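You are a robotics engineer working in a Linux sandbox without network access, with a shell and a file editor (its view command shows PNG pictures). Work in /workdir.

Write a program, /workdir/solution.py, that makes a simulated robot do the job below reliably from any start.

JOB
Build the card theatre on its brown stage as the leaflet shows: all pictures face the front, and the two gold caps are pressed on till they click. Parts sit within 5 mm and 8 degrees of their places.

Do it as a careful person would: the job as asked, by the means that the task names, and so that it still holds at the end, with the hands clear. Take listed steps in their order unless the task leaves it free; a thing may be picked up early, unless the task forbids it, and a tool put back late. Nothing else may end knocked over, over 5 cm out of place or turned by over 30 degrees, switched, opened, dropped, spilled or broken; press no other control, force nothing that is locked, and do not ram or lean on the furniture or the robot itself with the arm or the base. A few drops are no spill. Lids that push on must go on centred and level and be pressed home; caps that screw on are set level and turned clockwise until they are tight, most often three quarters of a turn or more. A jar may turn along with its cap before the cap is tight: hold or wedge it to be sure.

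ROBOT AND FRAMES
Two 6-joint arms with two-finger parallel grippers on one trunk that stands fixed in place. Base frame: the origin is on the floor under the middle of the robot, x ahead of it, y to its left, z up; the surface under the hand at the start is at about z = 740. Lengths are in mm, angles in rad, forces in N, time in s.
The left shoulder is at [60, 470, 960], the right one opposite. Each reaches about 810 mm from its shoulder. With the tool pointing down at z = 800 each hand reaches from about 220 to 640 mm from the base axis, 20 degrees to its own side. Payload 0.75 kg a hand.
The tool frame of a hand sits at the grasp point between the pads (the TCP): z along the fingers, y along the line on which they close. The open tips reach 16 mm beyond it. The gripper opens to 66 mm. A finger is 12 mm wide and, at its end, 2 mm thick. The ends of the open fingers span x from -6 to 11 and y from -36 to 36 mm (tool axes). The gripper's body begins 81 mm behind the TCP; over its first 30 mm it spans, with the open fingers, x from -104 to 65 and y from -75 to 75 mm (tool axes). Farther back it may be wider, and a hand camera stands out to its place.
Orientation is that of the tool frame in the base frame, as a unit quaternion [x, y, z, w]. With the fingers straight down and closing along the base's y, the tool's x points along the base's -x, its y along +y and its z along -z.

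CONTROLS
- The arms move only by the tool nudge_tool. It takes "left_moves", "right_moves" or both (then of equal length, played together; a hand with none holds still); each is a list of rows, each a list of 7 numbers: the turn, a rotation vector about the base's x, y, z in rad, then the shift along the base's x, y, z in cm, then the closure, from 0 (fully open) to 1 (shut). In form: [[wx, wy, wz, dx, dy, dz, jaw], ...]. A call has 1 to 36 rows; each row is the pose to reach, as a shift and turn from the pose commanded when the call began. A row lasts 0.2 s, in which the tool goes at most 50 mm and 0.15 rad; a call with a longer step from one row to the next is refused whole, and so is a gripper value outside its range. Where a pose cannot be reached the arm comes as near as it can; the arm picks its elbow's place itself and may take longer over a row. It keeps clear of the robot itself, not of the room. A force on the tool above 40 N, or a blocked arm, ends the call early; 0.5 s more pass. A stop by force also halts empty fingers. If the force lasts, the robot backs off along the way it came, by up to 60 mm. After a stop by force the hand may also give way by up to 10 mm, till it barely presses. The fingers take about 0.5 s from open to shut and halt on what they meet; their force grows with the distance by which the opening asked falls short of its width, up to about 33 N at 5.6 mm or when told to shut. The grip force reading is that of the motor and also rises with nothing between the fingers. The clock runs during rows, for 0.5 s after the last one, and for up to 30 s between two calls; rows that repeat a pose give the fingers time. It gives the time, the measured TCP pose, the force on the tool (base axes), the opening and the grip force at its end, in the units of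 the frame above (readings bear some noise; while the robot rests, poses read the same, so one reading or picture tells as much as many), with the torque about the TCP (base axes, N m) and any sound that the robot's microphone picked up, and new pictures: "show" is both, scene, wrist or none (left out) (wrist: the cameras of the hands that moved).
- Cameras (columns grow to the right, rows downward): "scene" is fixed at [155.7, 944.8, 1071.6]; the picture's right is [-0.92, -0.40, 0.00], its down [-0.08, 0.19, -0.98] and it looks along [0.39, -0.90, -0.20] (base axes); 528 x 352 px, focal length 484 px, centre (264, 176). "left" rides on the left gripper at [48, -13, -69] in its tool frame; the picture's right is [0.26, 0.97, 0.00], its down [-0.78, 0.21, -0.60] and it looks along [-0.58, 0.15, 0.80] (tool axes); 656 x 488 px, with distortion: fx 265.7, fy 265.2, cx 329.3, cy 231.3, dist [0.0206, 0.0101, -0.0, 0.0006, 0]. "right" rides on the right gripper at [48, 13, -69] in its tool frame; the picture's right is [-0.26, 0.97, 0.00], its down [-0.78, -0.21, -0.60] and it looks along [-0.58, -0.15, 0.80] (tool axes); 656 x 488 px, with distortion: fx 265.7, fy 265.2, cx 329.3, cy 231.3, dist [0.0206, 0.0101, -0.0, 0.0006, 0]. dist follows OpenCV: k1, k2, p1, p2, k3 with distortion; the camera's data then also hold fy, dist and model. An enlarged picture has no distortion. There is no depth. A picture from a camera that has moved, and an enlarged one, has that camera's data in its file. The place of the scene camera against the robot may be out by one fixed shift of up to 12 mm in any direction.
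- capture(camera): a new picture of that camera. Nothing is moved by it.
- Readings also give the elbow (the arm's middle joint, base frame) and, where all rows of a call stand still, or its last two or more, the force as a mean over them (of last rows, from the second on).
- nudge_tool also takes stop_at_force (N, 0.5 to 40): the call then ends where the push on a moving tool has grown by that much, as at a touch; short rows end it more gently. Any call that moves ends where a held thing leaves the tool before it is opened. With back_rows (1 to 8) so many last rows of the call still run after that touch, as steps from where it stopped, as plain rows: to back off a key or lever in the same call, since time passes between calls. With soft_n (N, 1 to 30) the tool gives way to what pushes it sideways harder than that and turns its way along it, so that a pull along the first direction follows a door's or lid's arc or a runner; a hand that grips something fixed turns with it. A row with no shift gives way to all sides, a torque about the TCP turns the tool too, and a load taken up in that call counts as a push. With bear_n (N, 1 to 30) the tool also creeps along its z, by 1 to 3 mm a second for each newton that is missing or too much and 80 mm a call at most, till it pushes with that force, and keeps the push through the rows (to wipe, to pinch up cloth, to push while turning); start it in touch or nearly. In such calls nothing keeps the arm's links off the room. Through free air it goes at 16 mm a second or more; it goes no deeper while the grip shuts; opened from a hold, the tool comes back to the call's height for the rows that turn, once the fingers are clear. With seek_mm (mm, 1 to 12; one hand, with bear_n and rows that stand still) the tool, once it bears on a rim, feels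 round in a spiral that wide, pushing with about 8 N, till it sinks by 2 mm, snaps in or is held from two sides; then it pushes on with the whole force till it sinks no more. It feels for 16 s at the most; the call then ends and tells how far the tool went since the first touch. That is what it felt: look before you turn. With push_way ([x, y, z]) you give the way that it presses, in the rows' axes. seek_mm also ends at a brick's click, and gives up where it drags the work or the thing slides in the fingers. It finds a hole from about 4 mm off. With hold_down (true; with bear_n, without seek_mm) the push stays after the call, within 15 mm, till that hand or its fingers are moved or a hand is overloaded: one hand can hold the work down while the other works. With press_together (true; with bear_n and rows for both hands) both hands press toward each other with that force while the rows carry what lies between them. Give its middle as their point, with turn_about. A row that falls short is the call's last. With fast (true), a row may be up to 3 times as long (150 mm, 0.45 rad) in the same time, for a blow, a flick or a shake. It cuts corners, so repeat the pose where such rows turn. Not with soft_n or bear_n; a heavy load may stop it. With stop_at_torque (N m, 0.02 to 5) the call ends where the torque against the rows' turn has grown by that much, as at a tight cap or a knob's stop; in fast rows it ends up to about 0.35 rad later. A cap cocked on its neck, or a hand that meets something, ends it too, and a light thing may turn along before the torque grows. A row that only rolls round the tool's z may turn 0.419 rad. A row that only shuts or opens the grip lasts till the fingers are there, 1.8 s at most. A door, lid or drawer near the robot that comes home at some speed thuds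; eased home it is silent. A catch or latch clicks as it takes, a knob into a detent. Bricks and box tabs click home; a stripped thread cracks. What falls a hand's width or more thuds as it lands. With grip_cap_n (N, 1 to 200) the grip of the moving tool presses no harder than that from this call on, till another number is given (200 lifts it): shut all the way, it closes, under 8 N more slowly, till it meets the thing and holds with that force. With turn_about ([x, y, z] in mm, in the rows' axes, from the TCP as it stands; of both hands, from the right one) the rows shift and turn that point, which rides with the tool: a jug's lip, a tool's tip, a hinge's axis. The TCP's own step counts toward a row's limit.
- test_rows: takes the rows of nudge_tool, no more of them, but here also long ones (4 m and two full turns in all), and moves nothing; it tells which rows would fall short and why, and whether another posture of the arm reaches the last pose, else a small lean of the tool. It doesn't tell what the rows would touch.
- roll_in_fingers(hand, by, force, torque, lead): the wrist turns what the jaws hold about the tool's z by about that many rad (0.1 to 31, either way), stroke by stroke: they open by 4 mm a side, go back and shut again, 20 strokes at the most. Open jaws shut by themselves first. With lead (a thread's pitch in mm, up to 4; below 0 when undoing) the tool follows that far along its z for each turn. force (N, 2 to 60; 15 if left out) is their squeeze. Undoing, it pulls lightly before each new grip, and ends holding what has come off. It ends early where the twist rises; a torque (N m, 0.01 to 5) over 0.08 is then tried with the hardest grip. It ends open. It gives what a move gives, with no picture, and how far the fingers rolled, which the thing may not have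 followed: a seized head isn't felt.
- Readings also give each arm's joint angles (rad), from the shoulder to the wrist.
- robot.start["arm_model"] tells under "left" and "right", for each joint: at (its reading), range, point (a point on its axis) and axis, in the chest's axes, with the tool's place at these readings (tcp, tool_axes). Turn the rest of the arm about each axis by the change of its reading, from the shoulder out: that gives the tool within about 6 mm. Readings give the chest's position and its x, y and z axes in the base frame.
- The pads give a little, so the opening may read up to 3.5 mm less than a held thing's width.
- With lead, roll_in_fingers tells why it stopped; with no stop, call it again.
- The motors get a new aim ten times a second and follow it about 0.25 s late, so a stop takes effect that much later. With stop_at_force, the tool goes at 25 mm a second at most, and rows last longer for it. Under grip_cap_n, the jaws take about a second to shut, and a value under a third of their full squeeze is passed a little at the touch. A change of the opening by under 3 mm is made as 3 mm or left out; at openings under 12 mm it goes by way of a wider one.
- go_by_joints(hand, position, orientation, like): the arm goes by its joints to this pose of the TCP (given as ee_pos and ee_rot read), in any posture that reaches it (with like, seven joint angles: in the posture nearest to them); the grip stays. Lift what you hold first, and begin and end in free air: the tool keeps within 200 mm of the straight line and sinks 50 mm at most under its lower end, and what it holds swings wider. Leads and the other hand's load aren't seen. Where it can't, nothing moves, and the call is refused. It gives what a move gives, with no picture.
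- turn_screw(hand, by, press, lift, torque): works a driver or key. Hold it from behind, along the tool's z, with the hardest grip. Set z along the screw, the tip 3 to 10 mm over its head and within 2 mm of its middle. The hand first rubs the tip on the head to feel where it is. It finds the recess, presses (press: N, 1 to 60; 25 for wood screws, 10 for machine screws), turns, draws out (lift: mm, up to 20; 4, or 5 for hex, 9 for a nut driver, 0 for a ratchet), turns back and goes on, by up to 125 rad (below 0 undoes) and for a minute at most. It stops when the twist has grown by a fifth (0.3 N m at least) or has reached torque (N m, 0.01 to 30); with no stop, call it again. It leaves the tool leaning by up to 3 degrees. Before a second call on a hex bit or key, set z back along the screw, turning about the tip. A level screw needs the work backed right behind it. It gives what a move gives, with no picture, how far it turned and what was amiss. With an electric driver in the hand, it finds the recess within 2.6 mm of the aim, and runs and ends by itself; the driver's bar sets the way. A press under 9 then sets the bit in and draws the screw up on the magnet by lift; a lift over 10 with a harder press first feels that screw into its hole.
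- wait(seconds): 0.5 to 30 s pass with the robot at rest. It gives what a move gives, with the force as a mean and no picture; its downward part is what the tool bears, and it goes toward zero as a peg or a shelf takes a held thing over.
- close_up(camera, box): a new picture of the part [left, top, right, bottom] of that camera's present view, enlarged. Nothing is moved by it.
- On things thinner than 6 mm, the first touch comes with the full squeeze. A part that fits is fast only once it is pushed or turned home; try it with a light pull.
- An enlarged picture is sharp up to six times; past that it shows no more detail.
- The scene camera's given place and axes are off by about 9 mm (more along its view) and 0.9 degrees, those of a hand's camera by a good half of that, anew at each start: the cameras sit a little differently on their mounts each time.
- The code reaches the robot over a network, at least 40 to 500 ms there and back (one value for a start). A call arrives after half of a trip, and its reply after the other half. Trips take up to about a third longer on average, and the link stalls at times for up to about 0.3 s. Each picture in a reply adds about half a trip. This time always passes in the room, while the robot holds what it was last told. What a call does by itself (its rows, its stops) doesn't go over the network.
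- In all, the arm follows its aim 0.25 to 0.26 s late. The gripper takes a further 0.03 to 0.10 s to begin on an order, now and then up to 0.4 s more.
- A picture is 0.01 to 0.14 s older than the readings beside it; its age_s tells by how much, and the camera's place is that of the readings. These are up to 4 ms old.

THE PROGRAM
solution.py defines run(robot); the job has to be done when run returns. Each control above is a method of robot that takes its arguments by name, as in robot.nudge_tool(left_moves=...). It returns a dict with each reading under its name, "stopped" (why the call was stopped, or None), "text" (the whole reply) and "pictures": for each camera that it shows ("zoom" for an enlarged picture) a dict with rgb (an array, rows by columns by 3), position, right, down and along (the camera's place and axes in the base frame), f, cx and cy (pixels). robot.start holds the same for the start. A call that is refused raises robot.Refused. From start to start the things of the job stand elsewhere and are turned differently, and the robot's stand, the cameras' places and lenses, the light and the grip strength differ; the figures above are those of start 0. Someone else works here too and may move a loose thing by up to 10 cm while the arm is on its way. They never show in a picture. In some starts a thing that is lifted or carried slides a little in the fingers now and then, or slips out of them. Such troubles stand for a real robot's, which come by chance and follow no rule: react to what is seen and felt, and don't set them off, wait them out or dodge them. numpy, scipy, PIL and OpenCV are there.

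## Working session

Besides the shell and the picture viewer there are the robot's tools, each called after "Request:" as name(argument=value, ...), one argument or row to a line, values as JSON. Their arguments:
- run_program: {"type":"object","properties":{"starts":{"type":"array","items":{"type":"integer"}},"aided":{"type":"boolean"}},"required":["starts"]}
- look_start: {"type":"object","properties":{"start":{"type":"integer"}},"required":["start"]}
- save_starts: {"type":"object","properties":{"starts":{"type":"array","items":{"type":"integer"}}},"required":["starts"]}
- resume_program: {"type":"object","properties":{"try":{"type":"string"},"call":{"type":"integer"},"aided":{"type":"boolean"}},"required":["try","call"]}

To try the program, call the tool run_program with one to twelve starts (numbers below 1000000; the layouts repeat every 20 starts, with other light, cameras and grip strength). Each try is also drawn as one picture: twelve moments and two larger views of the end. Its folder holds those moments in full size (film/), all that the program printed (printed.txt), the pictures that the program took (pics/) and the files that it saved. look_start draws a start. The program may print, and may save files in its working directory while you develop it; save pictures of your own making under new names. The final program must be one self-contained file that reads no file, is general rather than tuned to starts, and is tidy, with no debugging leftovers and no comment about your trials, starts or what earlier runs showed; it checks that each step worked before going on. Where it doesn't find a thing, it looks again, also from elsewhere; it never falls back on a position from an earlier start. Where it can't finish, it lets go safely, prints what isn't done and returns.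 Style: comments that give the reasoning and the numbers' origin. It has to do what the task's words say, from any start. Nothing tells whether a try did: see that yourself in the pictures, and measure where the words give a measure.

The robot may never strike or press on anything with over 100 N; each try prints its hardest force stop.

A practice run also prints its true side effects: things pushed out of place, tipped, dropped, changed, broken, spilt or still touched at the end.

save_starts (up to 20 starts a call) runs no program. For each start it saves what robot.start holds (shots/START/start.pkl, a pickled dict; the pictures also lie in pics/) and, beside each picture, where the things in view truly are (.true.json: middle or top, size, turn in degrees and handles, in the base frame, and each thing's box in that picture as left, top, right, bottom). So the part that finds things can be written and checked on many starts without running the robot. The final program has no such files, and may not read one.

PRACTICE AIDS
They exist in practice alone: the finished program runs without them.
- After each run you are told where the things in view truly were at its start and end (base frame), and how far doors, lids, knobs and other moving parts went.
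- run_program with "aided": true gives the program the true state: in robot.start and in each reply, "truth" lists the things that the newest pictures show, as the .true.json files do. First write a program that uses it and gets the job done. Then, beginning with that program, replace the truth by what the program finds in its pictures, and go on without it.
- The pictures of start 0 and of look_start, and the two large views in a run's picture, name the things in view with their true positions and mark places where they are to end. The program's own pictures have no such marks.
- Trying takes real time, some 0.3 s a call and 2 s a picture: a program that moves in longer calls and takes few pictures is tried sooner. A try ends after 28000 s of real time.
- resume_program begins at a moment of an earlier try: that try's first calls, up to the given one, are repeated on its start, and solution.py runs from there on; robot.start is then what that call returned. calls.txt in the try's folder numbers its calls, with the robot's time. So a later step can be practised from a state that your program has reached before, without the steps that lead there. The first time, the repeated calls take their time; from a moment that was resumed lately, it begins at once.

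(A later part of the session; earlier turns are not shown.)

```bash
cd /workdir && cut -c1-200 runs/005_start6/printed.txt | head -60; ls runs/005_start6/pics | tr '\n' ' '; cat > dev/mont.py <<'E'
import sys,cv2,numpy as np
def mont(ims,cols,out,scale=1.0):
    ims=[cv2.imread(i) if isinstance(i,str) else i for i in ims]
    h=max(i.shape[0] for i in ims); w=max(i.shape[1] for i in ims)
    ims=[np.pad(i,((0,h-i.shape[0]),(0,w-i.shape[1]),(0,0))) for i in ims]
    while len(ims)%cols: ims.append(np.zeros_like(ims[0]))
    m=np.vstack([np.hstack(ims[i:i+cols]) for i in range(0,len(ims),cols)])
    if scale!=1: m=cv2.resize(m,None,fx=scale,fy=scale,interpolation=cv2.INTER_AREA if scale<1 else cv2.INTER_CUBIC)
    cv2.imwrite(out,m)
if __name__=='__main__': mont(sys.argv[3:],int(sys.argv[1]),'/tmp/a.png',float(sys.argv[2]))
E
python3 dev/mont.py 3 0.9 $(ls runs/005_start6/pics/*.png | grep -v 000_)
python3 -c "
import pickle
l=pickle.load(open('runs/005_start6/log.pkl','rb'))
print(l[0][2]['text'],l[0][2]['taken'])
S={}
for s,a,r in l:
  for t in r['truth']:
    if 'theatre' in t['name'] or t['size'][1]>2: S[str(t['centre'])]=t
for t in S.values(): print(t)
"
```

```text
/workdir/runs/005_start6 2 3.13.15 (main, Aug  5 2026, 12:25:43) [GCC 15.3.0]
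left cmd [ 400.  200. 1000.] err [-0.9 -1.4 -2.9] [ 1.7   0.24 -0.65] F [3.3, -3.3, 0.5] q [0.684, 0.283, 0.0, 1.405, -0.021, 1.475, 2.244] gap 66.1 None t 3.1 1.5
t: 3.1
left_ee_pos: [399.1, 198.6, 997.1]
left_ee_rot: [-0.703, 0.711, 0.012, 0.009]
left_wrist_force: [3.3, -3.3, 0.5]
left_moment: [0.04, 0.06, -0.06]
left_finger_gap: 66.1
left_grip_force: 0.0
left_joint angles: [0.684, 0.283, 0.0, 1.405, -0.021, 1.475, 2.244]
left_elbow: [169.0, 381.0, 1232.0]
right_ee_pos: [322.5, -144.2, 1002.6]
right_ee_rot: [-0.003, 1.0, -0.006, -0.006]
right_wrist_force: [1.7, 3.1, 1.3]
right_moment: [-0.1, 0.03, 0.02]
right_finger_gap: 66.1
right_grip_force: 0.0
right_joint angles: [0.892, 0.222, 0.0, 1.473, 0.002, 1.464, 0.887]
right_elbow: [137.8, -373.0, 1240.0]
left joints allow a turn about the tool's z of: [5.236, -0.698]
chest position: [-0.0, 0.0, 960.0]
chest axes: [[1.0, 0.0, 0.0], [0.0, 1.0, 0.0], [0.0, 0.0, 1.0]]
pic 1.6262824535369873 ['stopped', 'text', 'taken', 'truth', 'pictures']
left cmd [ 400.  200. 1000.] err [-1.5 -0.9 -3. ] [ 1.86  0.41 -0.49] F [-1.8, 0.4, -2.3] q [0.684, 0.283, 0.0, 1.405, -0.021, 1.48, 2.248] gap 0.0 None t 5.1 1.0
pic 1.0598323345184326 ['stopped', 'text', 'taken', 'truth', 'pictures']
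left cmd [450.  30. 900.] err [-2.9  5.4 -4.7] [2.49 0.16 0.71] F [-9.2, 7.6, -0.4] q [0.747, 0.686, 0.0, 1.134, 0.323, 1.066, 2.21] gap 0.0 None t 7.6 1.2
pic 0.849952220916748 ['stopped', 'text', 'taken', 'truth', 'pictures']
left cmd [480.   5. 830.] err [-4.2  2.3 -5.8] [ 2.32 -0.05  0.51] F [-11.1, 8.5, 0.6] q [0.749, 0.941, 0.0, 0.901, 0.332, 1.044, 2.196] gap 0.0 None t 9.6 1.0
pic 0.9242691993713379 ['stopped', 'text', 'taken', 'truth', 'pictures']
left cmd [481.   5. 830.] err [-4.2  1.4 -5.3] [ 2.17 -0.07  0.43] F [-11.0, 9.1, 1.1] q [0.749, 0.944, 0.0, 0.892, 0.332, 1.047, 2.196] gap 0.0 None t 11.2 0.8
left cmd [482.   5. 830.] err [-5.2  1.4 -5.1] [2.25 0.01 0.41] F [-10.3, 9.4, 1.5] q [0.749, 0.946, 0.0, 0.89, 0.332, 1.051, 2.196] gap 0.0 None t 12.2 0.9
left cmd [483.   5. 830.] err [-5.   0.1 -4. ] [ 2.16 -0.12  0.19] F [-11.0, 10.0, 0.9] q [0.747, 0.951, 0.0, 0.876, 0.332, 1.056, 2.196] gap 0.0 None t 13.3 0.7
left cmd [484.   5. 830.] err [-5.5  0.5 -3.9] [ 2.16 -0.09  0.35] F [-11.5, 9.3, 0.9] q [0.747, 0.951, 0.0, 0.874, 0.332, 1.058, 2.196] gap 0.0 None t 14.4 0.6
left cmd [485.   5. 830.] err [-6.4  1.  -3.8] [ 2.16 -0.09  0.35] F [-10.9, 10.3, 0.9] q [0.745, 0.951, 0.0, 0.873, 0.332, 1.059, 2.196] gap 0.0 None t 15.4 0.7
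left cmd [486.   5. 830.] err [-6.3  0.9 -4.2] [ 2.08 -0.01  0.33] F [-11.1, 10.3, 1.2] q [0.745, 0.956, 0.0, 0.866, 0.332, 1.063, 2.196] gap 0.0 None t 16.5 0.8
left cmd [485.   5. 830.] err [-4.4  0.8 -3.9] [ 2.   -0.25  0.39] F [1.2, -1.6, 1.3] q [0.744, 0.956, 0.0, 0.864, 0.332, 1.059, 2.196] gap 0.0 None t 17.6 0.8
left cmd [484.   5. 830.] err [-3.4  0.9 -4.1] [ 2.   -0.21  0.54] F [0.8, -2.2, 1.2] q [0.744, 0.956, 0.0, 0.864, 0.332, 1.059, 2.194] gap 0.0 None t 18.6 0.7
left cmd [483.   5. 830.] err [-2.7  1.6 -7.1] [ 2.08 -0.13  0.53] F [6.3, -6.3, 0.5] q [0.744, 0.956, 0.0, 0.874, 0.332, 1.052, 2.194] gap 0.0 None t 19.7 0.6
left cmd [482.   5. 830.] err [-2.   2.3 -8.1] [ 2.08 -0.13  0.53] F [7.0, -5.5, 1.6] q [0.744, 0.956, 0.0, 0.878, 0.332, 1.049, 2.194] gap 0.0 None t 20.7 0.6
left cmd [481.   5. 830.] err [ -1.9   3.1 -10.3] [2.33 0.12 0.55] F [8.1, -7.4, -0.9] q [0.744, 0.956, 0.0, 0.885, 0.332, 1.047, 2.194] gap 0.0 None t 21.8 0.6
left cmd [480.   5. 830.] err [ -1.5   4.  -12.4] [2.49 0.16 0.71] F [9.2, -7.6, -2.4] q [0.744, 0.956, 0.0, 0.892, 0.332, 1.044, 2.194] gap 0.0 None t 22.9 0.7
left cmd [479.   5. 830.] err [ -2.6   5.7 -17.4] [2.73 0.59 0.78] F [11.8, -10.7, -2.7] q [0.744, 0.956, 0.0, 0.908, 0.333, 1.035, 2.194] gap 0.0 None t 23.9 0.5
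left cmd [478.   5. 830.] err [ -1.7   5.7 -17.3] [2.73 0.59 0.78] F [12.3, -10.3, -3.0] q [0.744, 0.956, 0.0, 0.908, 0.333, 1.035, 2.194] gap 0.0 None t 25.0 0.5
left cmd [478.   5. 831.] err [ -2.5   6.4 -17.4] [2.73 0.59 0.78] F [12.2, -10.4, -3.6] q [0.744, 0.951, 0.0, 0.913, 0.333, 1.035, 2.194] gap 0.0 None t 26.0 0.5
left cmd [478.   5. 832.] err [ -2.9   6.6 -18.3] [2.82 0.65 0.69] F [5.6, -5.2, -3.4] q [0.744, 0.951, 0.0, 0.915, 0.333, 1.037, 2.194] gap 0.0 None t 27.1 0.4
left cmd [478.   5. 833.] err [ -3.    6.5 -19. ] [2.82 0.65 0.69] F [8.0, -6.5, -3.4] q [0.744, 0.951, 0.0, 0.915, 0.333, 1.037, 2.194] gap 0.0 None t 28.2 0.5
left cmd [478.   5. 834.] err [ -3.2   6.5 -18.8] [2.9  0.73 0.67] F [6.7, -6.6, -3.5] q [0.744, 0.948, 0.0, 0.915, 0.333, 1.04, 2.194] gap 0.0 None t 29.2 0.5
left cmd [478.   5. 835.] err [ -3.6   6.7 -19.5] [3.   0.79 0.57] F [4.3, -3.0, -3.1] q [0.744, 0.948, 0.0, 0.915, 0.333, 1.044, 2.194] gap 0.0 None t 30.3 0.4
left cmd [478.   5. 836.] err [ -4.2   6.9 -19.8] [3.06 1.01 0.44] F [-1.5, 2.3, -3.7] q [0.744, 0.948, 0.0, 0.913, 0.333, 1.049, 2.194] gap 0.0 None t 31.3 0.4
left cmd [478.   5. 835.] err [ -4.4   6.8 -18.4] [2.98 1.09 0.42] F [-2.4, 2.4, -3.2] q [0.745, 0.948, 0.0, 0.911, 0.335, 1.051, 2.194] gap 0.0 None t 32.4 0.4
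left cmd [478.   5. 834.] err [ -3.6   6.  -16. ] [2.9  0.85 0.48] F [-0.2, 1.0, -2.2] q [0.745, 0.946, 0.0, 0.908, 0.335, 1.051, 2.194] gap 0.0 None t 33.5 0.6
left cmd [478.   5. 833.] err [ -3.2   5.6 -14.6] [2.73 0.71 0.59] F [-3.2, 3.0, -1.8] q [0.745, 0.946, 0.0, 0.908, 0.335, 1.047, 2.194] gap 0.0 None t 34.6 0.4
left cmd [478.   5. 832.] err [ -3.2   5.4 -13.2] [2.73 0.71 0.59] F [-5.1, 3.2, -1.7] q [0.745, 0.946, 0.0, 0.908, 0.335, 1.047, 2.194] gap 0.0 None t 35.6 0.4
left cmd [478.   5. 831.] err [ -2.3   4.5 -11.6] [2.32 0.49 0.72] F [5.6, -4.3, -1.4] q [0.745, 0.946, 0.0, 0.906, 0.337, 1.042, 2.194] gap 0.0 None t 36.7 0.4
left cmd [478.   5. 830.] err [ -2.    4.2 -10.4] [2.24 0.41 0.74] F [8.0, -6.9, -1.5] q [0.745, 0.946, 0.0, 0.908, 0.337, 1.04, 2.194] gap 0.0 None t 37.7 0.4
left cmd [478.   5. 829.] err [-2.1  4.2 -9.4] [2.32 0.49 0.72] F [4.8, -3.3, -0.6] q [0.745, 0.946, 0.0, 0.908, 0.337, 1.04, 2.194] gap 0.0 None t 38.8 0.6
left cmd [478.   5. 828.] err [-2.   4.  -8.3] [2.24 0.41 0.74] F [6.7, -4.6, 0.2] q [0.745, 0.946, 0.0, 0.908, 0.337, 1.037, 2.194] gap 0.0 None t 39.8 0.4
left cmd [478.   5. 828.] err [-2.3  4.1 -8.8] [2.24 0.41 0.74] F [6.8, -6.7, -0.7] q [0.745, 0.946, 0.0, 0.909, 0.339, 1.035, 2.192] gap 0.0 None t 42.8 1.1
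left hand would fall short: row 1 (row 1: joint 2 at its end (1 is at the shoulder); short by 250.0 mm and 0.0 rad; no clear posture reaches the last pose from here)
left cmd [450.  30. 950.] err [  9.6  -6.1 -47.3] [-6.75  6.98 33.05] F [-3.9, 5.0, 0.8] q [0.787, 1.112, 0.0, 0.257, 0.164, 1.726, 1.393] gap 0.0 None t 45.6 1.0
000_left.json 000_left.png 000_right.json 000_right.png 000_scene.json 000_scene.png 002_left.json 002_left.png 005_left.json 005_left.png 007_left.json 007_left.png 009_left.json 009_left.png 050_left.json 050_left.png 052_left.json 052_left.png 056_right.json 056_right.png 059_right.json 059_right.png 063_right.json 063_right.png taken 
{'name': 'footlight cap', 'centre': [375.0, 69.0, 765.0], 'size': [18.0, 18.0, 18.0], 'yaw': -90.0, 'tilt': 0, 'foot_top_z': [756.0, 774.0]}
```

View /tmp/a.png

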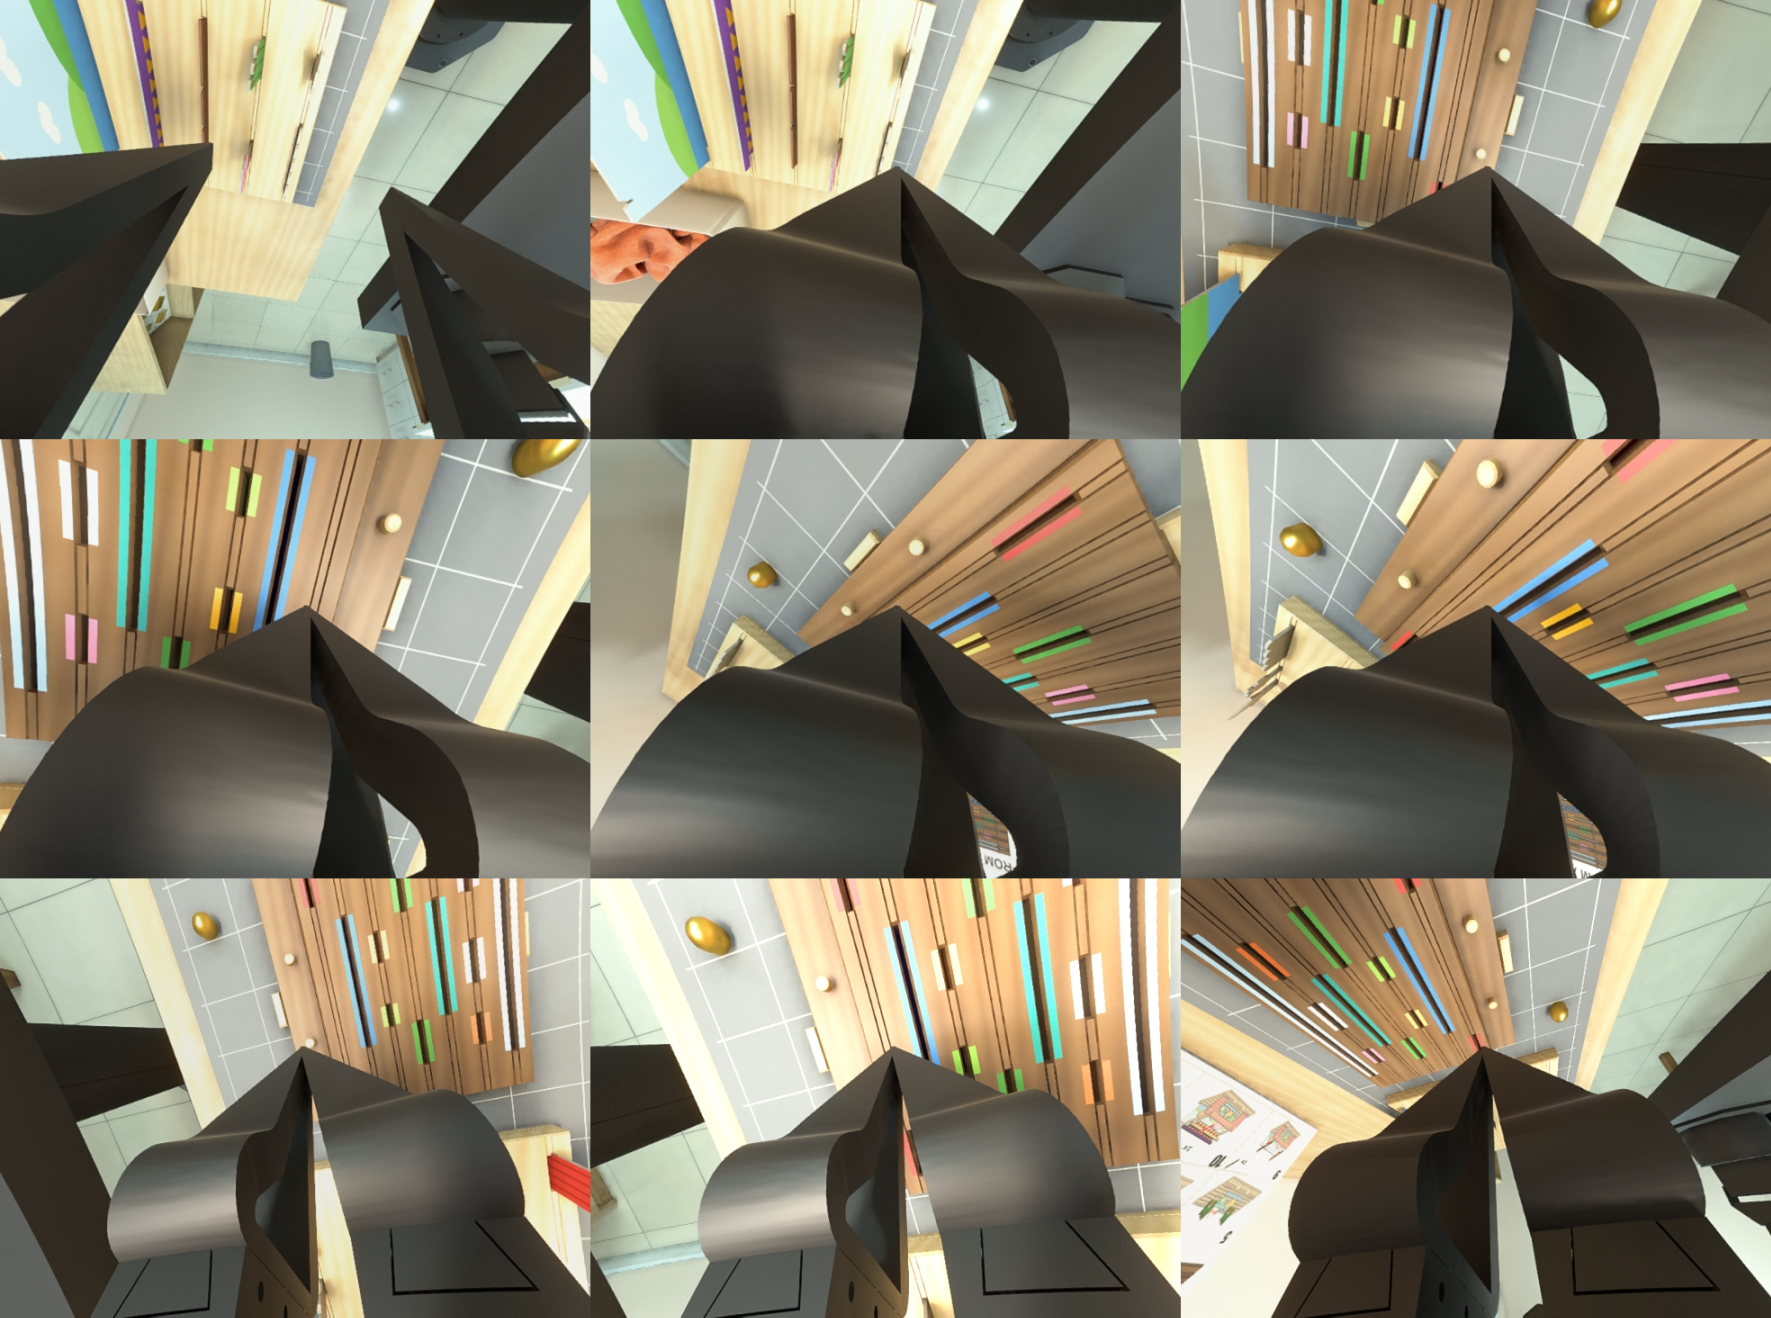

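```bash
cd /workdir && cat > /tmp/a.py <<'E'
import pickle,numpy as np
from scipy.spatial.transform import Rotation as Rot
np.set_printoptions(precision=4,suppress=True,linewidth=200)
def rv(v): return Rot.from_rotvec(v).as_matrix()
for side in ['left','right']:
  A=[]
  for s in range(20):
    d=pickle.load(open(f'shots/{s}/start.pkl','rb'))
    m=d['arm_model'][side]
    P=np.array(m['point']+[m['tcp']]); X=np.array(m['axis']); T=np.array(m['tool_axes'])
    for i in [0,1,3,4,5,6]:
        R=rv(-X[i]/np.linalg.norm(X[i])*m['at'][i])
        P[i+1:]=(P[i+1:]-P[i])@R.T+P[i]; X[i+1:]=X[i+1:]@R.T; T=T@R.T
    A.append(np.vstack([P,X,T]))
  A=np.array(A); print(side); print(np.hstack([A.mean(0),A.std(0)]))
E
python3 /tmp/a.py
```

```text
left
[[ 60.     470.     -48.03     0.       0.       0.0458]
 [ 60.     470.      -0.       0.       0.       0.    ]
 [ 60.     470.      -0.       0.       0.       0.    ]
 [119.5554 469.9986 300.0014   0.0299   0.0256   0.0237]
 [119.5561 470.003  500.0258   0.0582   0.0248   0.0498]
 [119.5615 470.0031 599.9992   0.0677   0.0265   0.045 ]
 [119.5613 470.0026 704.7534   0.0918   0.0329   0.055 ]
 [119.489  470.0051 799.7436   0.0926   0.0342   0.0628]
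 [  0.       0.      -1.       0.       0.       0.    ]
 [  0.       1.       0.       0.       0.       0.    ]
 [  0.       0.       0.       0.       0.       0.    ]
 [  0.       1.       0.       0.       0.       0.    ]
 [ -0.      -0.      -1.       0.0001   0.       0.    ]
 [  0.       1.      -0.       0.       0.       0.    ]
 [ -0.      -0.      -1.       0.0001   0.0001   0.    ]
 [  1.      -0.0008   0.0008   0.       0.0001   0.0001]
 [  0.0008   1.       0.       0.0001   0.       0.0001]
 [ -0.0008  -0.       1.       0.0001   0.       0.    ]]
right
[[  60.     -470.      -48.06      0.        0.        0.049 ]
 [  60.     -470.       -0.        0.        0.        0.    ]
 [  60.     -470.       -0.        0.        0.        0.    ]
 [ 119.5562 -470.0034  300.0086    0.0405    0.0281    0.0265]
 [ 119.5616 -470.0028  499.9996    0.0571    0.0255    0.0606]
 [ 119.5647 -470.0022  599.998     0.0649    0.0267    0.0418]
 [ 119.5581 -470.0022  704.7423    0.0799    0.0392    0.0608]
 [ 119.4912 -469.9961  799.7384    0.0839    0.0498    0.0662]
 [   0.        0.        1.        0.        0.        0.    ]
 [  -0.        1.        0.        0.0001    0.        0.    ]
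 [   0.        0.        0.        0.        0.        0.    ]
 [  -0.        1.        0.        0.0001    0.        0.    ]
 [  -0.       -0.        1.        0.0001    0.        0.    ]
 [  -0.        1.        0.        0.0001    0.        0.    ]
 [  -0.       -0.        1.        0.0001    0.0001    0.    ]
 [   1.        0.0008    0.0008    0.        0.0001    0.0001]
 [  -0.0008    1.        0.        0.0001    0.        0.0001]
 [  -0.0008   -0.        1.        0.0001    0.0001    0.    ]]
```

```bash
cd /workdir && cat > dev/kin.py <<'E'
import numpy as np, cv2, pickle, time, os, sys
from scipy.spatial.transform import Rotation as Rot
np.set_printoptions(precision=2,suppress=True,linewidth=200)
def rv(v): return Rot.from_rotvec(v).as_matrix()
def lg(R): return Rot.from_matrix(R).as_rotvec()
def Rz(a): c,s=np.cos(a),np.sin(a); return np.array([[c,-s,0],[s,c,0],[0,0,1]])
def Ry(a): c,s=np.cos(a),np.sin(a); return np.array([[c,0,s],[0,1,0],[-s,0,c]])
def Rx(a): c,s=np.cos(a),np.sin(a); return np.array([[1,0,0],[0,c,-s],[0,s,c]])
D=np.pi/180
DOWN=np.diag([-1.,1,-1])
SH={'left':np.array([60,470,960.]),'right':np.array([60,-470,960.])}
SG={'left':np.array([-1,1,1,-1,1,-1.]),'right':np.ones(6)}
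UP=np.hypot(59.56,300); UA=np.arctan2(59.56,300)
def fk(side,q):
    R=Rz(q[0])@Ry(q[1]); p=SH[side]+R@[59.56,0,300]
    R=R@Ry(q[2]); p=p+R[:,2]*300
    R=R@Rz(q[3])@Ry(q[4])@Rz(q[5])
    return p+R[:,2]*199.74,R
def ik(side,p,R):
    w=np.asarray(p,float)-R[:,2]*199.74-SH[side]
    q0=np.arctan2(w[1],w[0]); r=np.hypot(w[0],w[1]); d=np.hypot(r,w[2])
    c=(d*d-UP*UP-9e4)/(2*UP*300)
    if c>1: return None
    e=np.arccos(c)
    a=np.arctan2(r,w[2])-np.arctan2(300*np.sin(e),UP+300*np.cos(e))
    q1=a-UA; q2=e+UA
    M=(Rz(q0)@Ry(q1+q2)).T@R
    q4=np.arccos(np.clip(M[2,2],-1,1)); q3=np.arctan2(M[1,2],M[0,2]); q5=np.arctan2(M[2,1],-M[2,0])
    return np.array([q0,q1,q2,q3,q4,q5])
def qread(side,r): return np.array(r[side+'_joint angles'])[[0,1,3,4,5,6]]*SG[side]
def pread(side,r): return np.array(r[side+'_ee_pos']),Rot.from_quat(r[side+'_ee_rot']).as_matrix()
class Arm:
    def __init__(s,robot,side,log):
        s.robot=robot; s.side=side; s.r=robot.start; s.log=log
        s.q=np.array(robot.start['arm_model'][side]['at'])[[0,1,3,4,5,6]]*SG[side]
        s.p,s.R=fk(side,s.q); s.jaw=0
    def path(s,poses,jaw=None,tag='',**kw):
        if jaw is not None: s.jaw=jaw
        rows=[[*map(float,lg(R@s.R.T)),*map(float,(p-s.p)/10),s.jaw] for p,R in poses]
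        s.r=s.robot.nudge_tool(**{s.side+'_moves':rows},**kw)
        s.p,s.R=poses[-1]; s.q=ik(s.side,s.p,s.R)
        s.log.append((s.side,tag,s.q,s.r))
        extra=[l for l in s.r['text'].split('\n') if not l.startswith(('t:','left_','right_','chest','left joints','right joints'))]
        if extra: print(extra)
        return s.r
    def qpath(s,qs,**kw): return s.path([fk(s.side,q) for q in qs],**kw)
    def goq(s,q,hold=0,**kw):
        n=1
        while True:
            P=[fk(s.side,s.q+(q-s.q)*k/n) for k in range(n+1)]
            if all(np.linalg.norm(a[0]-b[0])<45 and np.linalg.norm(lg(a[1]@b[1].T))<0.145 for a,b in zip(P,P[1:])): break
            n+=1
        return s.path(P[1:]+P[-1:]*hold,**kw)
    def go(s,p,R,**kw): return s.goq(ik(s.side,p,R),**kw)
    def snap(s,tiles=0):
        r=s.robot.capture(camera=s.side); s.log.append((s.side,'pic',s.r,r))
        for j in range(tiles):
            for i in range(tiles):
                r=s.robot.close_up(camera=s.side,box=[656*i//tiles,488*j//tiles,656*(i+1)//tiles,488*(j+1)//tiles]); s.log.append((s.side,'zoom',s.r,r))
    def zoom(s,box):
        r=s.robot.close_up(camera=s.side,box=box); s.log.append((s.side,'zoom',s.r,r))
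E
cat dev/kin.py > solution.py; cat >> solution.py <<'E'
def run(robot):
    log=[]
    L=Arm(robot,'left',log); R=Arm(robot,'right',log)
    for A,sg in((L,1),(R,-1)):
        A.go([480,sg*60,900],Rx(-sg*25*D)@Rz(sg*90*D)@DOWN,jaw=1,tag='go')
        q0=A.q.copy()
        for w in [1,2,4,8,16]:
            r=robot.wait(seconds=w); log.append((A.side,'wait',A.q,r))
        sc=np.array([1,1,1,2,2,2])*0.004
        for k in list(range(1,7))+list(range(5,-8,-1))+list(range(-6,7)):
            A.qpath([q0+k*sc],tag='tri')
        for amp in [1,-1,1,-1]:
            A.qpath([q0+amp*sc*6*(1-i/8)*(-1)**i for i in range(9) for _ in range(2)],tag='dither')
        A.go([400,sg*200,1000],DOWN,tag='go')
    pickle.dump(log,open('log.pkl','wb'))
E
```

```text
(no output)
```

Request:
run_program(
  starts=[6],
  aided=true,
)

```text
start 6: the program crashed; ended at 73 s after 39 calls; force stops 0; side effects: none; picture: runs/006_start6/film.png
truly, at the start (base frame, mm): blue waves card middle [390.0, 302.0, 775.0], turned -90.0 degrees; teal waves card middle [390.0, -227.0, 779.0], turned -90.0 degrees; duck figure middle [390.0, 189.0, 790.0], turned -90.0 degrees; frog figure middle [390.0, -307.0, 787.0], turned -90.0 degrees; boat figure middle [390.0, -367.0, 797.0], turned -90.0 degrees; reeds card middle [445.0, 197.0, 800.0], turned -90.0 degrees; reeds card middle [445.0, -227.0, 800.0], turned -90.0 degrees; blossom tree middle [443.0, 297.0, 808.0], turned -90.0 degrees; autumn tree middle [443.0, -327.0, 808.0], turned -90.0 degrees; backdrop middle [608.0, 257.0, 827.0], turned -90.0 degrees; curtain arch middle [613.0, -287.0, 827.0], turned -90.0 degrees; roof rail middle [500.0, 257.0, 773.0], turned -90.0 degrees; roof rail middle [500.0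, -287.0, 773.0], turned -90.0 degrees; purple bunting card middle [555.0, 257.0, 779.0], turned -90.0 degrees; cream bunting card middle [555.0, -287.0, 779.0], turned -90.0 degrees; footlight cap middle [375.0, 69.0, 765.0], turned -90.0 degrees
truly, at the end (base frame, mm): blue waves card middle [390.0, 302.0, 775.0], turned -90.0 degrees; teal waves card middle [390.0, -227.0, 779.0], turned -90.0 degrees; duck figure middle [390.0, 189.0, 790.0], turned -90.0 degrees; frog figure middle [390.0, -307.0, 787.0], turned -90.0 degrees; boat figure middle [390.0, -367.0, 797.0], turned -90.0 degrees; reeds card middle [445.0, 197.0, 800.0], turned -90.0 degrees; reeds card middle [445.0, -227.0, 800.0], turned -90.0 degrees; blossom tree middle [443.0, 297.0, 808.0], turned -90.0 degrees; backdrop middle [608.0, 257.0, 827.0], turned -90.0 degrees; curtain arch middle [613.0, -287.0, 827.0], turned -90.0 degrees; roof rail middle [500.0, 257.0, 773.0], turned -90.0 degrees; roof rail middle [500.0, -287.0, 773.0], turned -90.0 degrees; purple bunting card middle [555.0, 257.0, 779.0], turned -90.0 degrees; cream bunting card middle [555.0, -287.0, 779.0], turned -90.0 degrees; footlight cap middle [375.0, 69.0, 765.0], turned -90.0 degrees; footlight cap middle [375.0, -99.0, 765.0], turned -90.0 degrees
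Traceback (most recent call last):
  File "solution.py", line 74, in run
    A.qpath([q0+amp*sc*6*(1-i/8)*(-1)**i for i in range(9) for _ in range(2)],tag='dither')
    ~~~~~~~^^^^^^^^^^^^^^^^^^^^^^^^^^^^^^^^^^^^^^^^^^^^^^^^^^^^^^^^^^^^^^^^^^^^^^^^^^^^^^^^
  File "solution.py", line 46, in qpath
    def qpath(s,qs,**kw): return s.path([fk(s.side,q) for q in qs],**kw)
                                 ~~~~~~^^^^^^^^^^^^^^^^^^^^^^^^^^^^^^^^^
  File "solution.py", line 40, in path
    s.r=s.robot.nudge_tool(**{s.side+'_moves':rows},**kw)
        ~~~~~~~~~~~~~~~~~~^^^^^^^^^^^^^^^^^^^^^^^^^^^^^^^
Refused: row 3 steps farther than a row can; nothing moved
```

```bash
cd /workdir && cat >> dev/kin.py <<'E'
def run(robot):
    log=[]
    try: main(robot,log)
    finally: pickle.dump(log,open('log.pkl','wb'))
E
cat dev/kin.py > solution.py; cat >> solution.py <<'E'
def main(robot,log):
    L=Arm(robot,'left',log); R=Arm(robot,'right',log)
    for A,sg in((L,1),(R,-1)):
        A.go([480,sg*60,900],Rx(-sg*25*D)@Rz(sg*90*D)@DOWN,jaw=1,tag='go')
        q0=A.q.copy()
        for w in [1,2,4,8]:
            r=robot.wait(seconds=w); log.append((A.side,'wait',A.q,r))
        sc=np.array([1,1,1,2,2,2])*0.004
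        for k in list(range(1,7))+list(range(5,-8,-1))+list(range(-6,7)):
            A.qpath([q0+k*sc],tag='tri')
        for amp in [1,-1,1,-1]:
            A.qpath([q0+amp*sc*[1,1,-1,1,1,-1]*4.5*(1-i/8)*(-1)**i for i in range(9) for _ in range(2)],tag='dither')
        A.go([400,sg*200,1000],DOWN,tag='go')
E
cat > dev/showq.py <<'E'
import sys; sys.path.insert(0,'/workdir/dev')
from kin import *
import glob
d=sorted(glob.glob('/workdir/runs/*'))[-1]
for side,tag,q,r in pickle.load(open(d+'/log.pkl','rb')):
    if tag in('pic','zoom'): continue
    p,R=pread(side,r); qm=qread(side,r)
    print(side[0],tag,'cmd',(q*1000).round().astype(int),'cmd-q',((q-qm)*1000).round().astype(int),'fk',(fk(side,qm)[0]-p).round(1) if len(sys.argv)>1 else '')
E
```

```text
(no output)
```

Request:
run_program(
  starts=[6],
  aided=true,
)

```text
start 6: the program ran to its end; ended at 154 s after 84 calls; force stops 0; side effects: none; picture: runs/007_start6/film.png
truly, at the start (base frame, mm): blue waves card middle [390.0, 302.0, 775.0], turned -90.0 degrees; teal waves card middle [390.0, -227.0, 779.0], turned -90.0 degrees; duck figure middle [390.0, 189.0, 790.0], turned -90.0 degrees; frog figure middle [390.0, -307.0, 787.0], turned -90.0 degrees; boat figure middle [390.0, -367.0, 797.0], turned -90.0 degrees; reeds card middle [445.0, 197.0, 800.0], turned -90.0 degrees; reeds card middle [445.0, -227.0, 800.0], turned -90.0 degrees; blossom tree middle [443.0, 297.0, 808.0], turned -90.0 degrees; autumn tree middle [443.0, -327.0, 808.0], turned -90.0 degrees; backdrop middle [608.0, 257.0, 827.0], turned -90.0 degrees; curtain arch middle [613.0, -287.0, 827.0], turned -90.0 degrees; roof rail middle [500.0, 257.0, 773.0], turned -90.0 degrees; roof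 rail middle [500.0, -287.0, 773.0], turned -90.0 degrees; purple bunting card middle [555.0, 257.0, 779.0], turned -90.0 degrees; cream bunting card middle [555.0, -287.0, 779.0], turned -90.0 degrees; footlight cap middle [375.0, 69.0, 765.0], turned -90.0 degrees
truly, at the end (base frame, mm): blue waves card middle [390.0, 302.0, 775.0], turned -90.0 degrees; teal waves card middle [390.0, -227.0, 779.0], turned -90.0 degrees; duck figure middle [390.0, 189.0, 790.0], turned -90.0 degrees; frog figure middle [390.0, -307.0, 787.0], turned -90.0 degrees; boat figure middle [390.0, -367.0, 797.0], turned -90.0 degrees; reeds card middle [445.0, 197.0, 800.0], turned -90.0 degrees; reeds card middle [445.0, -227.0, 800.0], turned -90.0 degrees; blossom tree middle [443.0, 297.0, 808.0], turned -90.0 degrees; autumn tree middle [443.0, -327.0, 808.0], turned -90.0 degrees; backdrop middle [608.0, 257.0, 827.0], turned -90.0 degrees; curtain arch middle [613.0, -287.0, 827.0], turned -90.0 degrees; roof rail middle [500.0, 257.0, 773.0], turned -90.0 degrees; roof rail middle [500.0, -287.0, 773.0], turned -90.0 degrees; purple bunting card middle [555.0, 257.0, 779.0], turned -90.0 degrees; cream bunting card middle [555.0, -287.0, 779.0], turned -90.0 degrees; footlight cap middle [375.0, 69.0, 765.0], turned -90.0 degrees
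```

```bash
cd /workdir && python3 dev/showq.py
```

```text
l go cmd [ -659   704  1100  -386  1092 -2093] cmd-q [ 11   1  -1 -40 -16  24] fk 
l wait cmd [ -659   704  1100  -386  1092 -2093] cmd-q [ 11   1  -1 -40 -11  31] fk 
l wait cmd [ -659   704  1100  -386  1092 -2093] cmd-q [ 11   1   0 -40  -9  31] fk 
l wait cmd [ -659   704  1100  -386  1092 -2093] cmd-q [ 11  -1   0 -40  -9  31] fk 
l wait cmd [ -659   704  1100  -386  1092 -2093] cmd-q [ 11  -1   0 -39  -9  31] fk 
l tri cmd [ -655   708  1104  -378  1100 -2085] cmd-q [ 13  -1   4 -32 -15  32] fk 
l tri cmd [ -651   712  1108  -370  1108 -2077] cmd-q [ 16   0   8 -35 -13  37] fk 
l tri cmd [ -647   716  1112  -362  1116 -2069] cmd-q [ 14  -3  12 -30 -18  36] fk 
l tri cmd [ -643   720  1116  -354  1124 -2061] cmd-q [ 17  -1  16 -33 -16  37] fk 
l tri cmd [ -639   724  1120  -346  1132 -2053] cmd-q [ 15   3  12 -28  -9  31] fk 
l tri cmd [ -635   728  1124  -338  1140 -2045] cmd-q [ 16  -2  14 -31 -14  35] fk 
l tri cmd [ -639   724  1120  -346  1132 -2053] cmd-q [ 10  -6  10 -39 -20  27] fk 
l tri cmd [ -643   720  1116  -354  1124 -2061] cmd-q [  6 -10   6 -38 -16  25] fk 
l tri cmd [ -647   716  1112  -362  1116 -2069] cmd-q [  2 -14   2 -34 -15  22] fk 
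l tri cmd [ -651   712  1108  -370  1108 -2077] cmd-q [  5 -18  -2 -37 -16  23] fk 
l tri cmd [ -655   708  1104  -378  1100 -2085] cmd-q [  3 -22   3 -34 -21  23] fk 
l tri cmd [ -659   704  1100  -386  1092 -2093] cmd-q [  4 -26  -1 -39 -16  22] fk 
l tri cmd [ -663   700  1096  -394  1084 -2101] cmd-q [  4 -28   3 -38 -17  28] fk 
l tri cmd [ -667   696  1092  -402  1076 -2109] cmd-q [  3 -30  -1 -37 -13  26] fk 
l tri cmd [ -671   692  1088  -410  1068 -2117] cmd-q [  6 -31   6 -43 -19  33] fk 
l tri cmd [ -675   688  1084  -418  1060 -2125] cmd-q [  6 -26   4 -41 -12  30] fk 
l tri cmd [ -679   684  1080  -426  1052 -2133] cmd-q [  5 -30   8 -42 -21  33] fk 
l tri cmd [ -683   680  1076  -434  1044 -2141] cmd-q [  6 -29   4 -43 -15  28] fk 
l tri cmd [ -687   676  1072  -442  1036 -2149] cmd-q [  2 -31   4 -39 -18  27] fk 
l tri cmd [ -683   680  1076  -434  1044 -2141] cmd-q [  6 -22   4 -36 -14  37] fk 
l tri cmd [ -679   684  1080  -426  1052 -2133] cmd-q [ 10 -18   8 -35 -20  43] fk 
l tri cmd [ -675   688  1084  -418  1060 -2125] cmd-q [ 14 -12  12 -32 -17  41] fk 
l tri cmd [ -671   692  1088  -410  1068 -2117] cmd-q [ 17  -8  16 -35 -12  40] fk 
l tri cmd [ -667   696  1092  -402  1076 -2109] cmd-q [ 14  -7  20 -30 -22  40] fk 
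l tri cmd [ -663   700  1096  -394  1084 -2101] cmd-q [ 12  -5  23 -31 -17  37] fk 
l tri cmd [ -659   704  1100  -386  1092 -2093] cmd-q [ 11  -5  21 -28 -16  33] fk 
l tri cmd [ -655   708  1104  -378  1100 -2085] cmd-q [ 13  -6  20 -32 -21  37] fk 
l tri cmd [ -651   712  1108  -370  1108 -2077] cmd-q [ 14  -2  19 -33 -16  35] fk 
l tri cmd [ -647   716  1112  -362  1116 -2069] cmd-q [ 16   2  14 -29 -10  32] fk 
l tri cmd [ -643   720  1116  -354  1124 -2061] cmd-q [ 15   1  13 -33 -12  32] fk 
l tri cmd [ -639   724  1120  -346  1132 -2053] cmd-q [ 15   3   6 -30  -8  38] fk 
l tri cmd [ -635   728  1124  -338  1140 -2045] cmd-q [ 13   5   9 -27 -15  30] fk 
l dither cmd [ -659   704  1100  -386  1092 -2093] cmd-q [  8 -15   7 -33 -11  31] fk 
l dither cmd [ -659   704  1100  -386  1092 -2093] cmd-q [  9 -10   9 -37 -16  36] fk 
l dither cmd [ -659   704  1100  -386  1092 -2093] cmd-q [ 11 -10   9 -37 -15  33] fk 
l dither cmd [ -659   704  1100  -386  1092 -2093] cmd-q [  8 -20  16 -37 -22  33] fk 
l go cmd [-671  265 1420    0 1457 -671] cmd-q [ -6 -16   8  10   1   8] fk 
r go cmd [ 659  704 1100  386 1092 2093] cmd-q [-13   1  -3  37 -11 -22] fk 
r wait cmd [ 659  704 1100  386 1092 2093] cmd-q [-11  -5   4  35 -13 -24] fk 
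r wait cmd [ 659  704 1100  386 1092 2093] cmd-q [-11  -5   6  35 -15 -24] fk 
r wait cmd [ 659  704 1100  386 1092 2093] cmd-q [-11  -6   7  35 -15 -24] fk 
r wait cmd [ 659  704 1100  386 1092 2093] cmd-q [ -9  -6   9  35 -15 -26] fk 
r tri cmd [ 663  708 1104  394 1100 2101] cmd-q [ -5  -4  15  34 -14 -23] fk 
r tri cmd [ 667  712 1108  402 1108 2109] cmd-q [ -5  -2  17  41 -11 -29] fk 
r tri cmd [ 671  716 1112  410 1116 2117] cmd-q [ -4  -1  12  35 -15 -28] fk 
r tri cmd [ 675  720 1116  418 1124 2125] cmd-q [ -2   1  13  32  -9 -22] fk 
r tri cmd [ 679  724 1120  426 1132 2133] cmd-q [ -5   0  13  35 -11 -24] fk 
r tri cmd [ 683  728 1124  434 1140 2141] cmd-q [ -5   0  14  40 -15 -21] fk 
r tri cmd [ 679  724 1120  426 1132 2133] cmd-q [ -9  -4  10  30 -15 -28] fk 
r tri cmd [ 675  720 1116  418 1124 2125] cmd-q [-13  -8   8  32 -23 -36] fk 
r tri cmd [ 671  716 1112  410 1116 2117] cmd-q [-15 -12   4  31 -15 -33] fk 
r tri cmd [ 667  712 1108  402 1108 2109] cmd-q [-15 -16   5  34 -19 -36] fk 
r tri cmd [ 663  708 1104  394 1100 2101] cmd-q [-14 -20   3  27 -12 -30] fk 
r tri cmd [ 659  704 1100  386 1092 2093] cmd-q [-15 -24   7  30 -23 -36] fk 
r tri cmd [ 655  700 1096  378 1084 2085] cmd-q [-15 -28   3  29 -14 -32] fk 
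r tri cmd [ 651  696 1092  370 1076 2077] cmd-q [-16 -30  12  35 -18 -40] fk 
r tri cmd [ 647  692 1088  362 1068 2069] cmd-q [-13 -31   8  29 -16 -38] fk 
r tri cmd [ 643  688 1084  354 1060 2061] cmd-q [-17 -35   9  36 -22 -37] fk 
r tri cmd [ 639  684 1080  346 1052 2053] cmd-q [-14 -33  12  35 -25 -36] fk 
r tri cmd [ 635  680 1076  338 1044 2045] cmd-q [-14 -32   8  33 -21 -34] fk 
r tri cmd [ 631  676 1072  330 1036 2037] cmd-q [-13 -31   4  28 -15 -31] fk 
r tri cmd [ 635  680 1076  338 1044 2045] cmd-q [ -9 -25  10  36 -15 -28] fk 
r tri cmd [ 639  684 1080  346 1052 2053] cmd-q [ -5 -21  14  39 -11 -29] fk 
r tri cmd [ 643  688 1084  354 1060 2061] cmd-q [ -5 -17  18  42 -13 -28] fk 
r tri cmd [ 647  692 1088  362 1068 2069] cmd-q [ -4 -13  15  37 -14 -25] fk 
r tri cmd [ 651  696 1092  370 1076 2077] cmd-q [ -3  -9  15  33 -13 -19] fk 
r tri cmd [ 655  700 1096  378 1084 2085] cmd-q [ -3  -5  10  36 -10 -29] fk 
r tri cmd [ 659  704 1100  386 1092 2093] cmd-q [ -2  -3  14  37 -18 -28] fk 
r tri cmd [ 663  708 1104  394 1100 2101] cmd-q [ -4   1  13  34 -10 -21] fk 
r tri cmd [ 667  712 1108  402 1108 2109] cmd-q [ -5   0  17  39 -16 -24] fk 
r tri cmd [ 671  716 1112  410 1116 2117] cmd-q [ -3   0  11  36 -13 -25] fk 
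r tri cmd [ 675  720 1116  418 1124 2125] cmd-q [ -4   1  13  34 -14 -29] fk 
r tri cmd [ 679  724 1120  426 1132 2133] cmd-q [ -5   1  17  37 -16 -28] fk 
r tri cmd [ 683  728 1124  434 1140 2141] cmd-q [ -5  -2  17  40 -15 -25] fk 
r dither cmd [ 659  704 1100  386 1092 2093] cmd-q [ -6 -17   9  30  -6 -26] fk 
r dither cmd [ 659  704 1100  386 1092 2093] cmd-q [-11 -15   4  32 -13 -29] fk 
r dither cmd [ 659  704 1100  386 1092 2093] cmd-q [ -8 -15   6  35 -13 -31] fk 
r dither cmd [ 659  704 1100  386 1092 2093] cmd-q [ -9 -12  14  33 -13 -31] fk 
r go cmd [ 671  265 1420    0 1457  671] cmd-q [  3 -16   8  -9   1 -10] fk 
```

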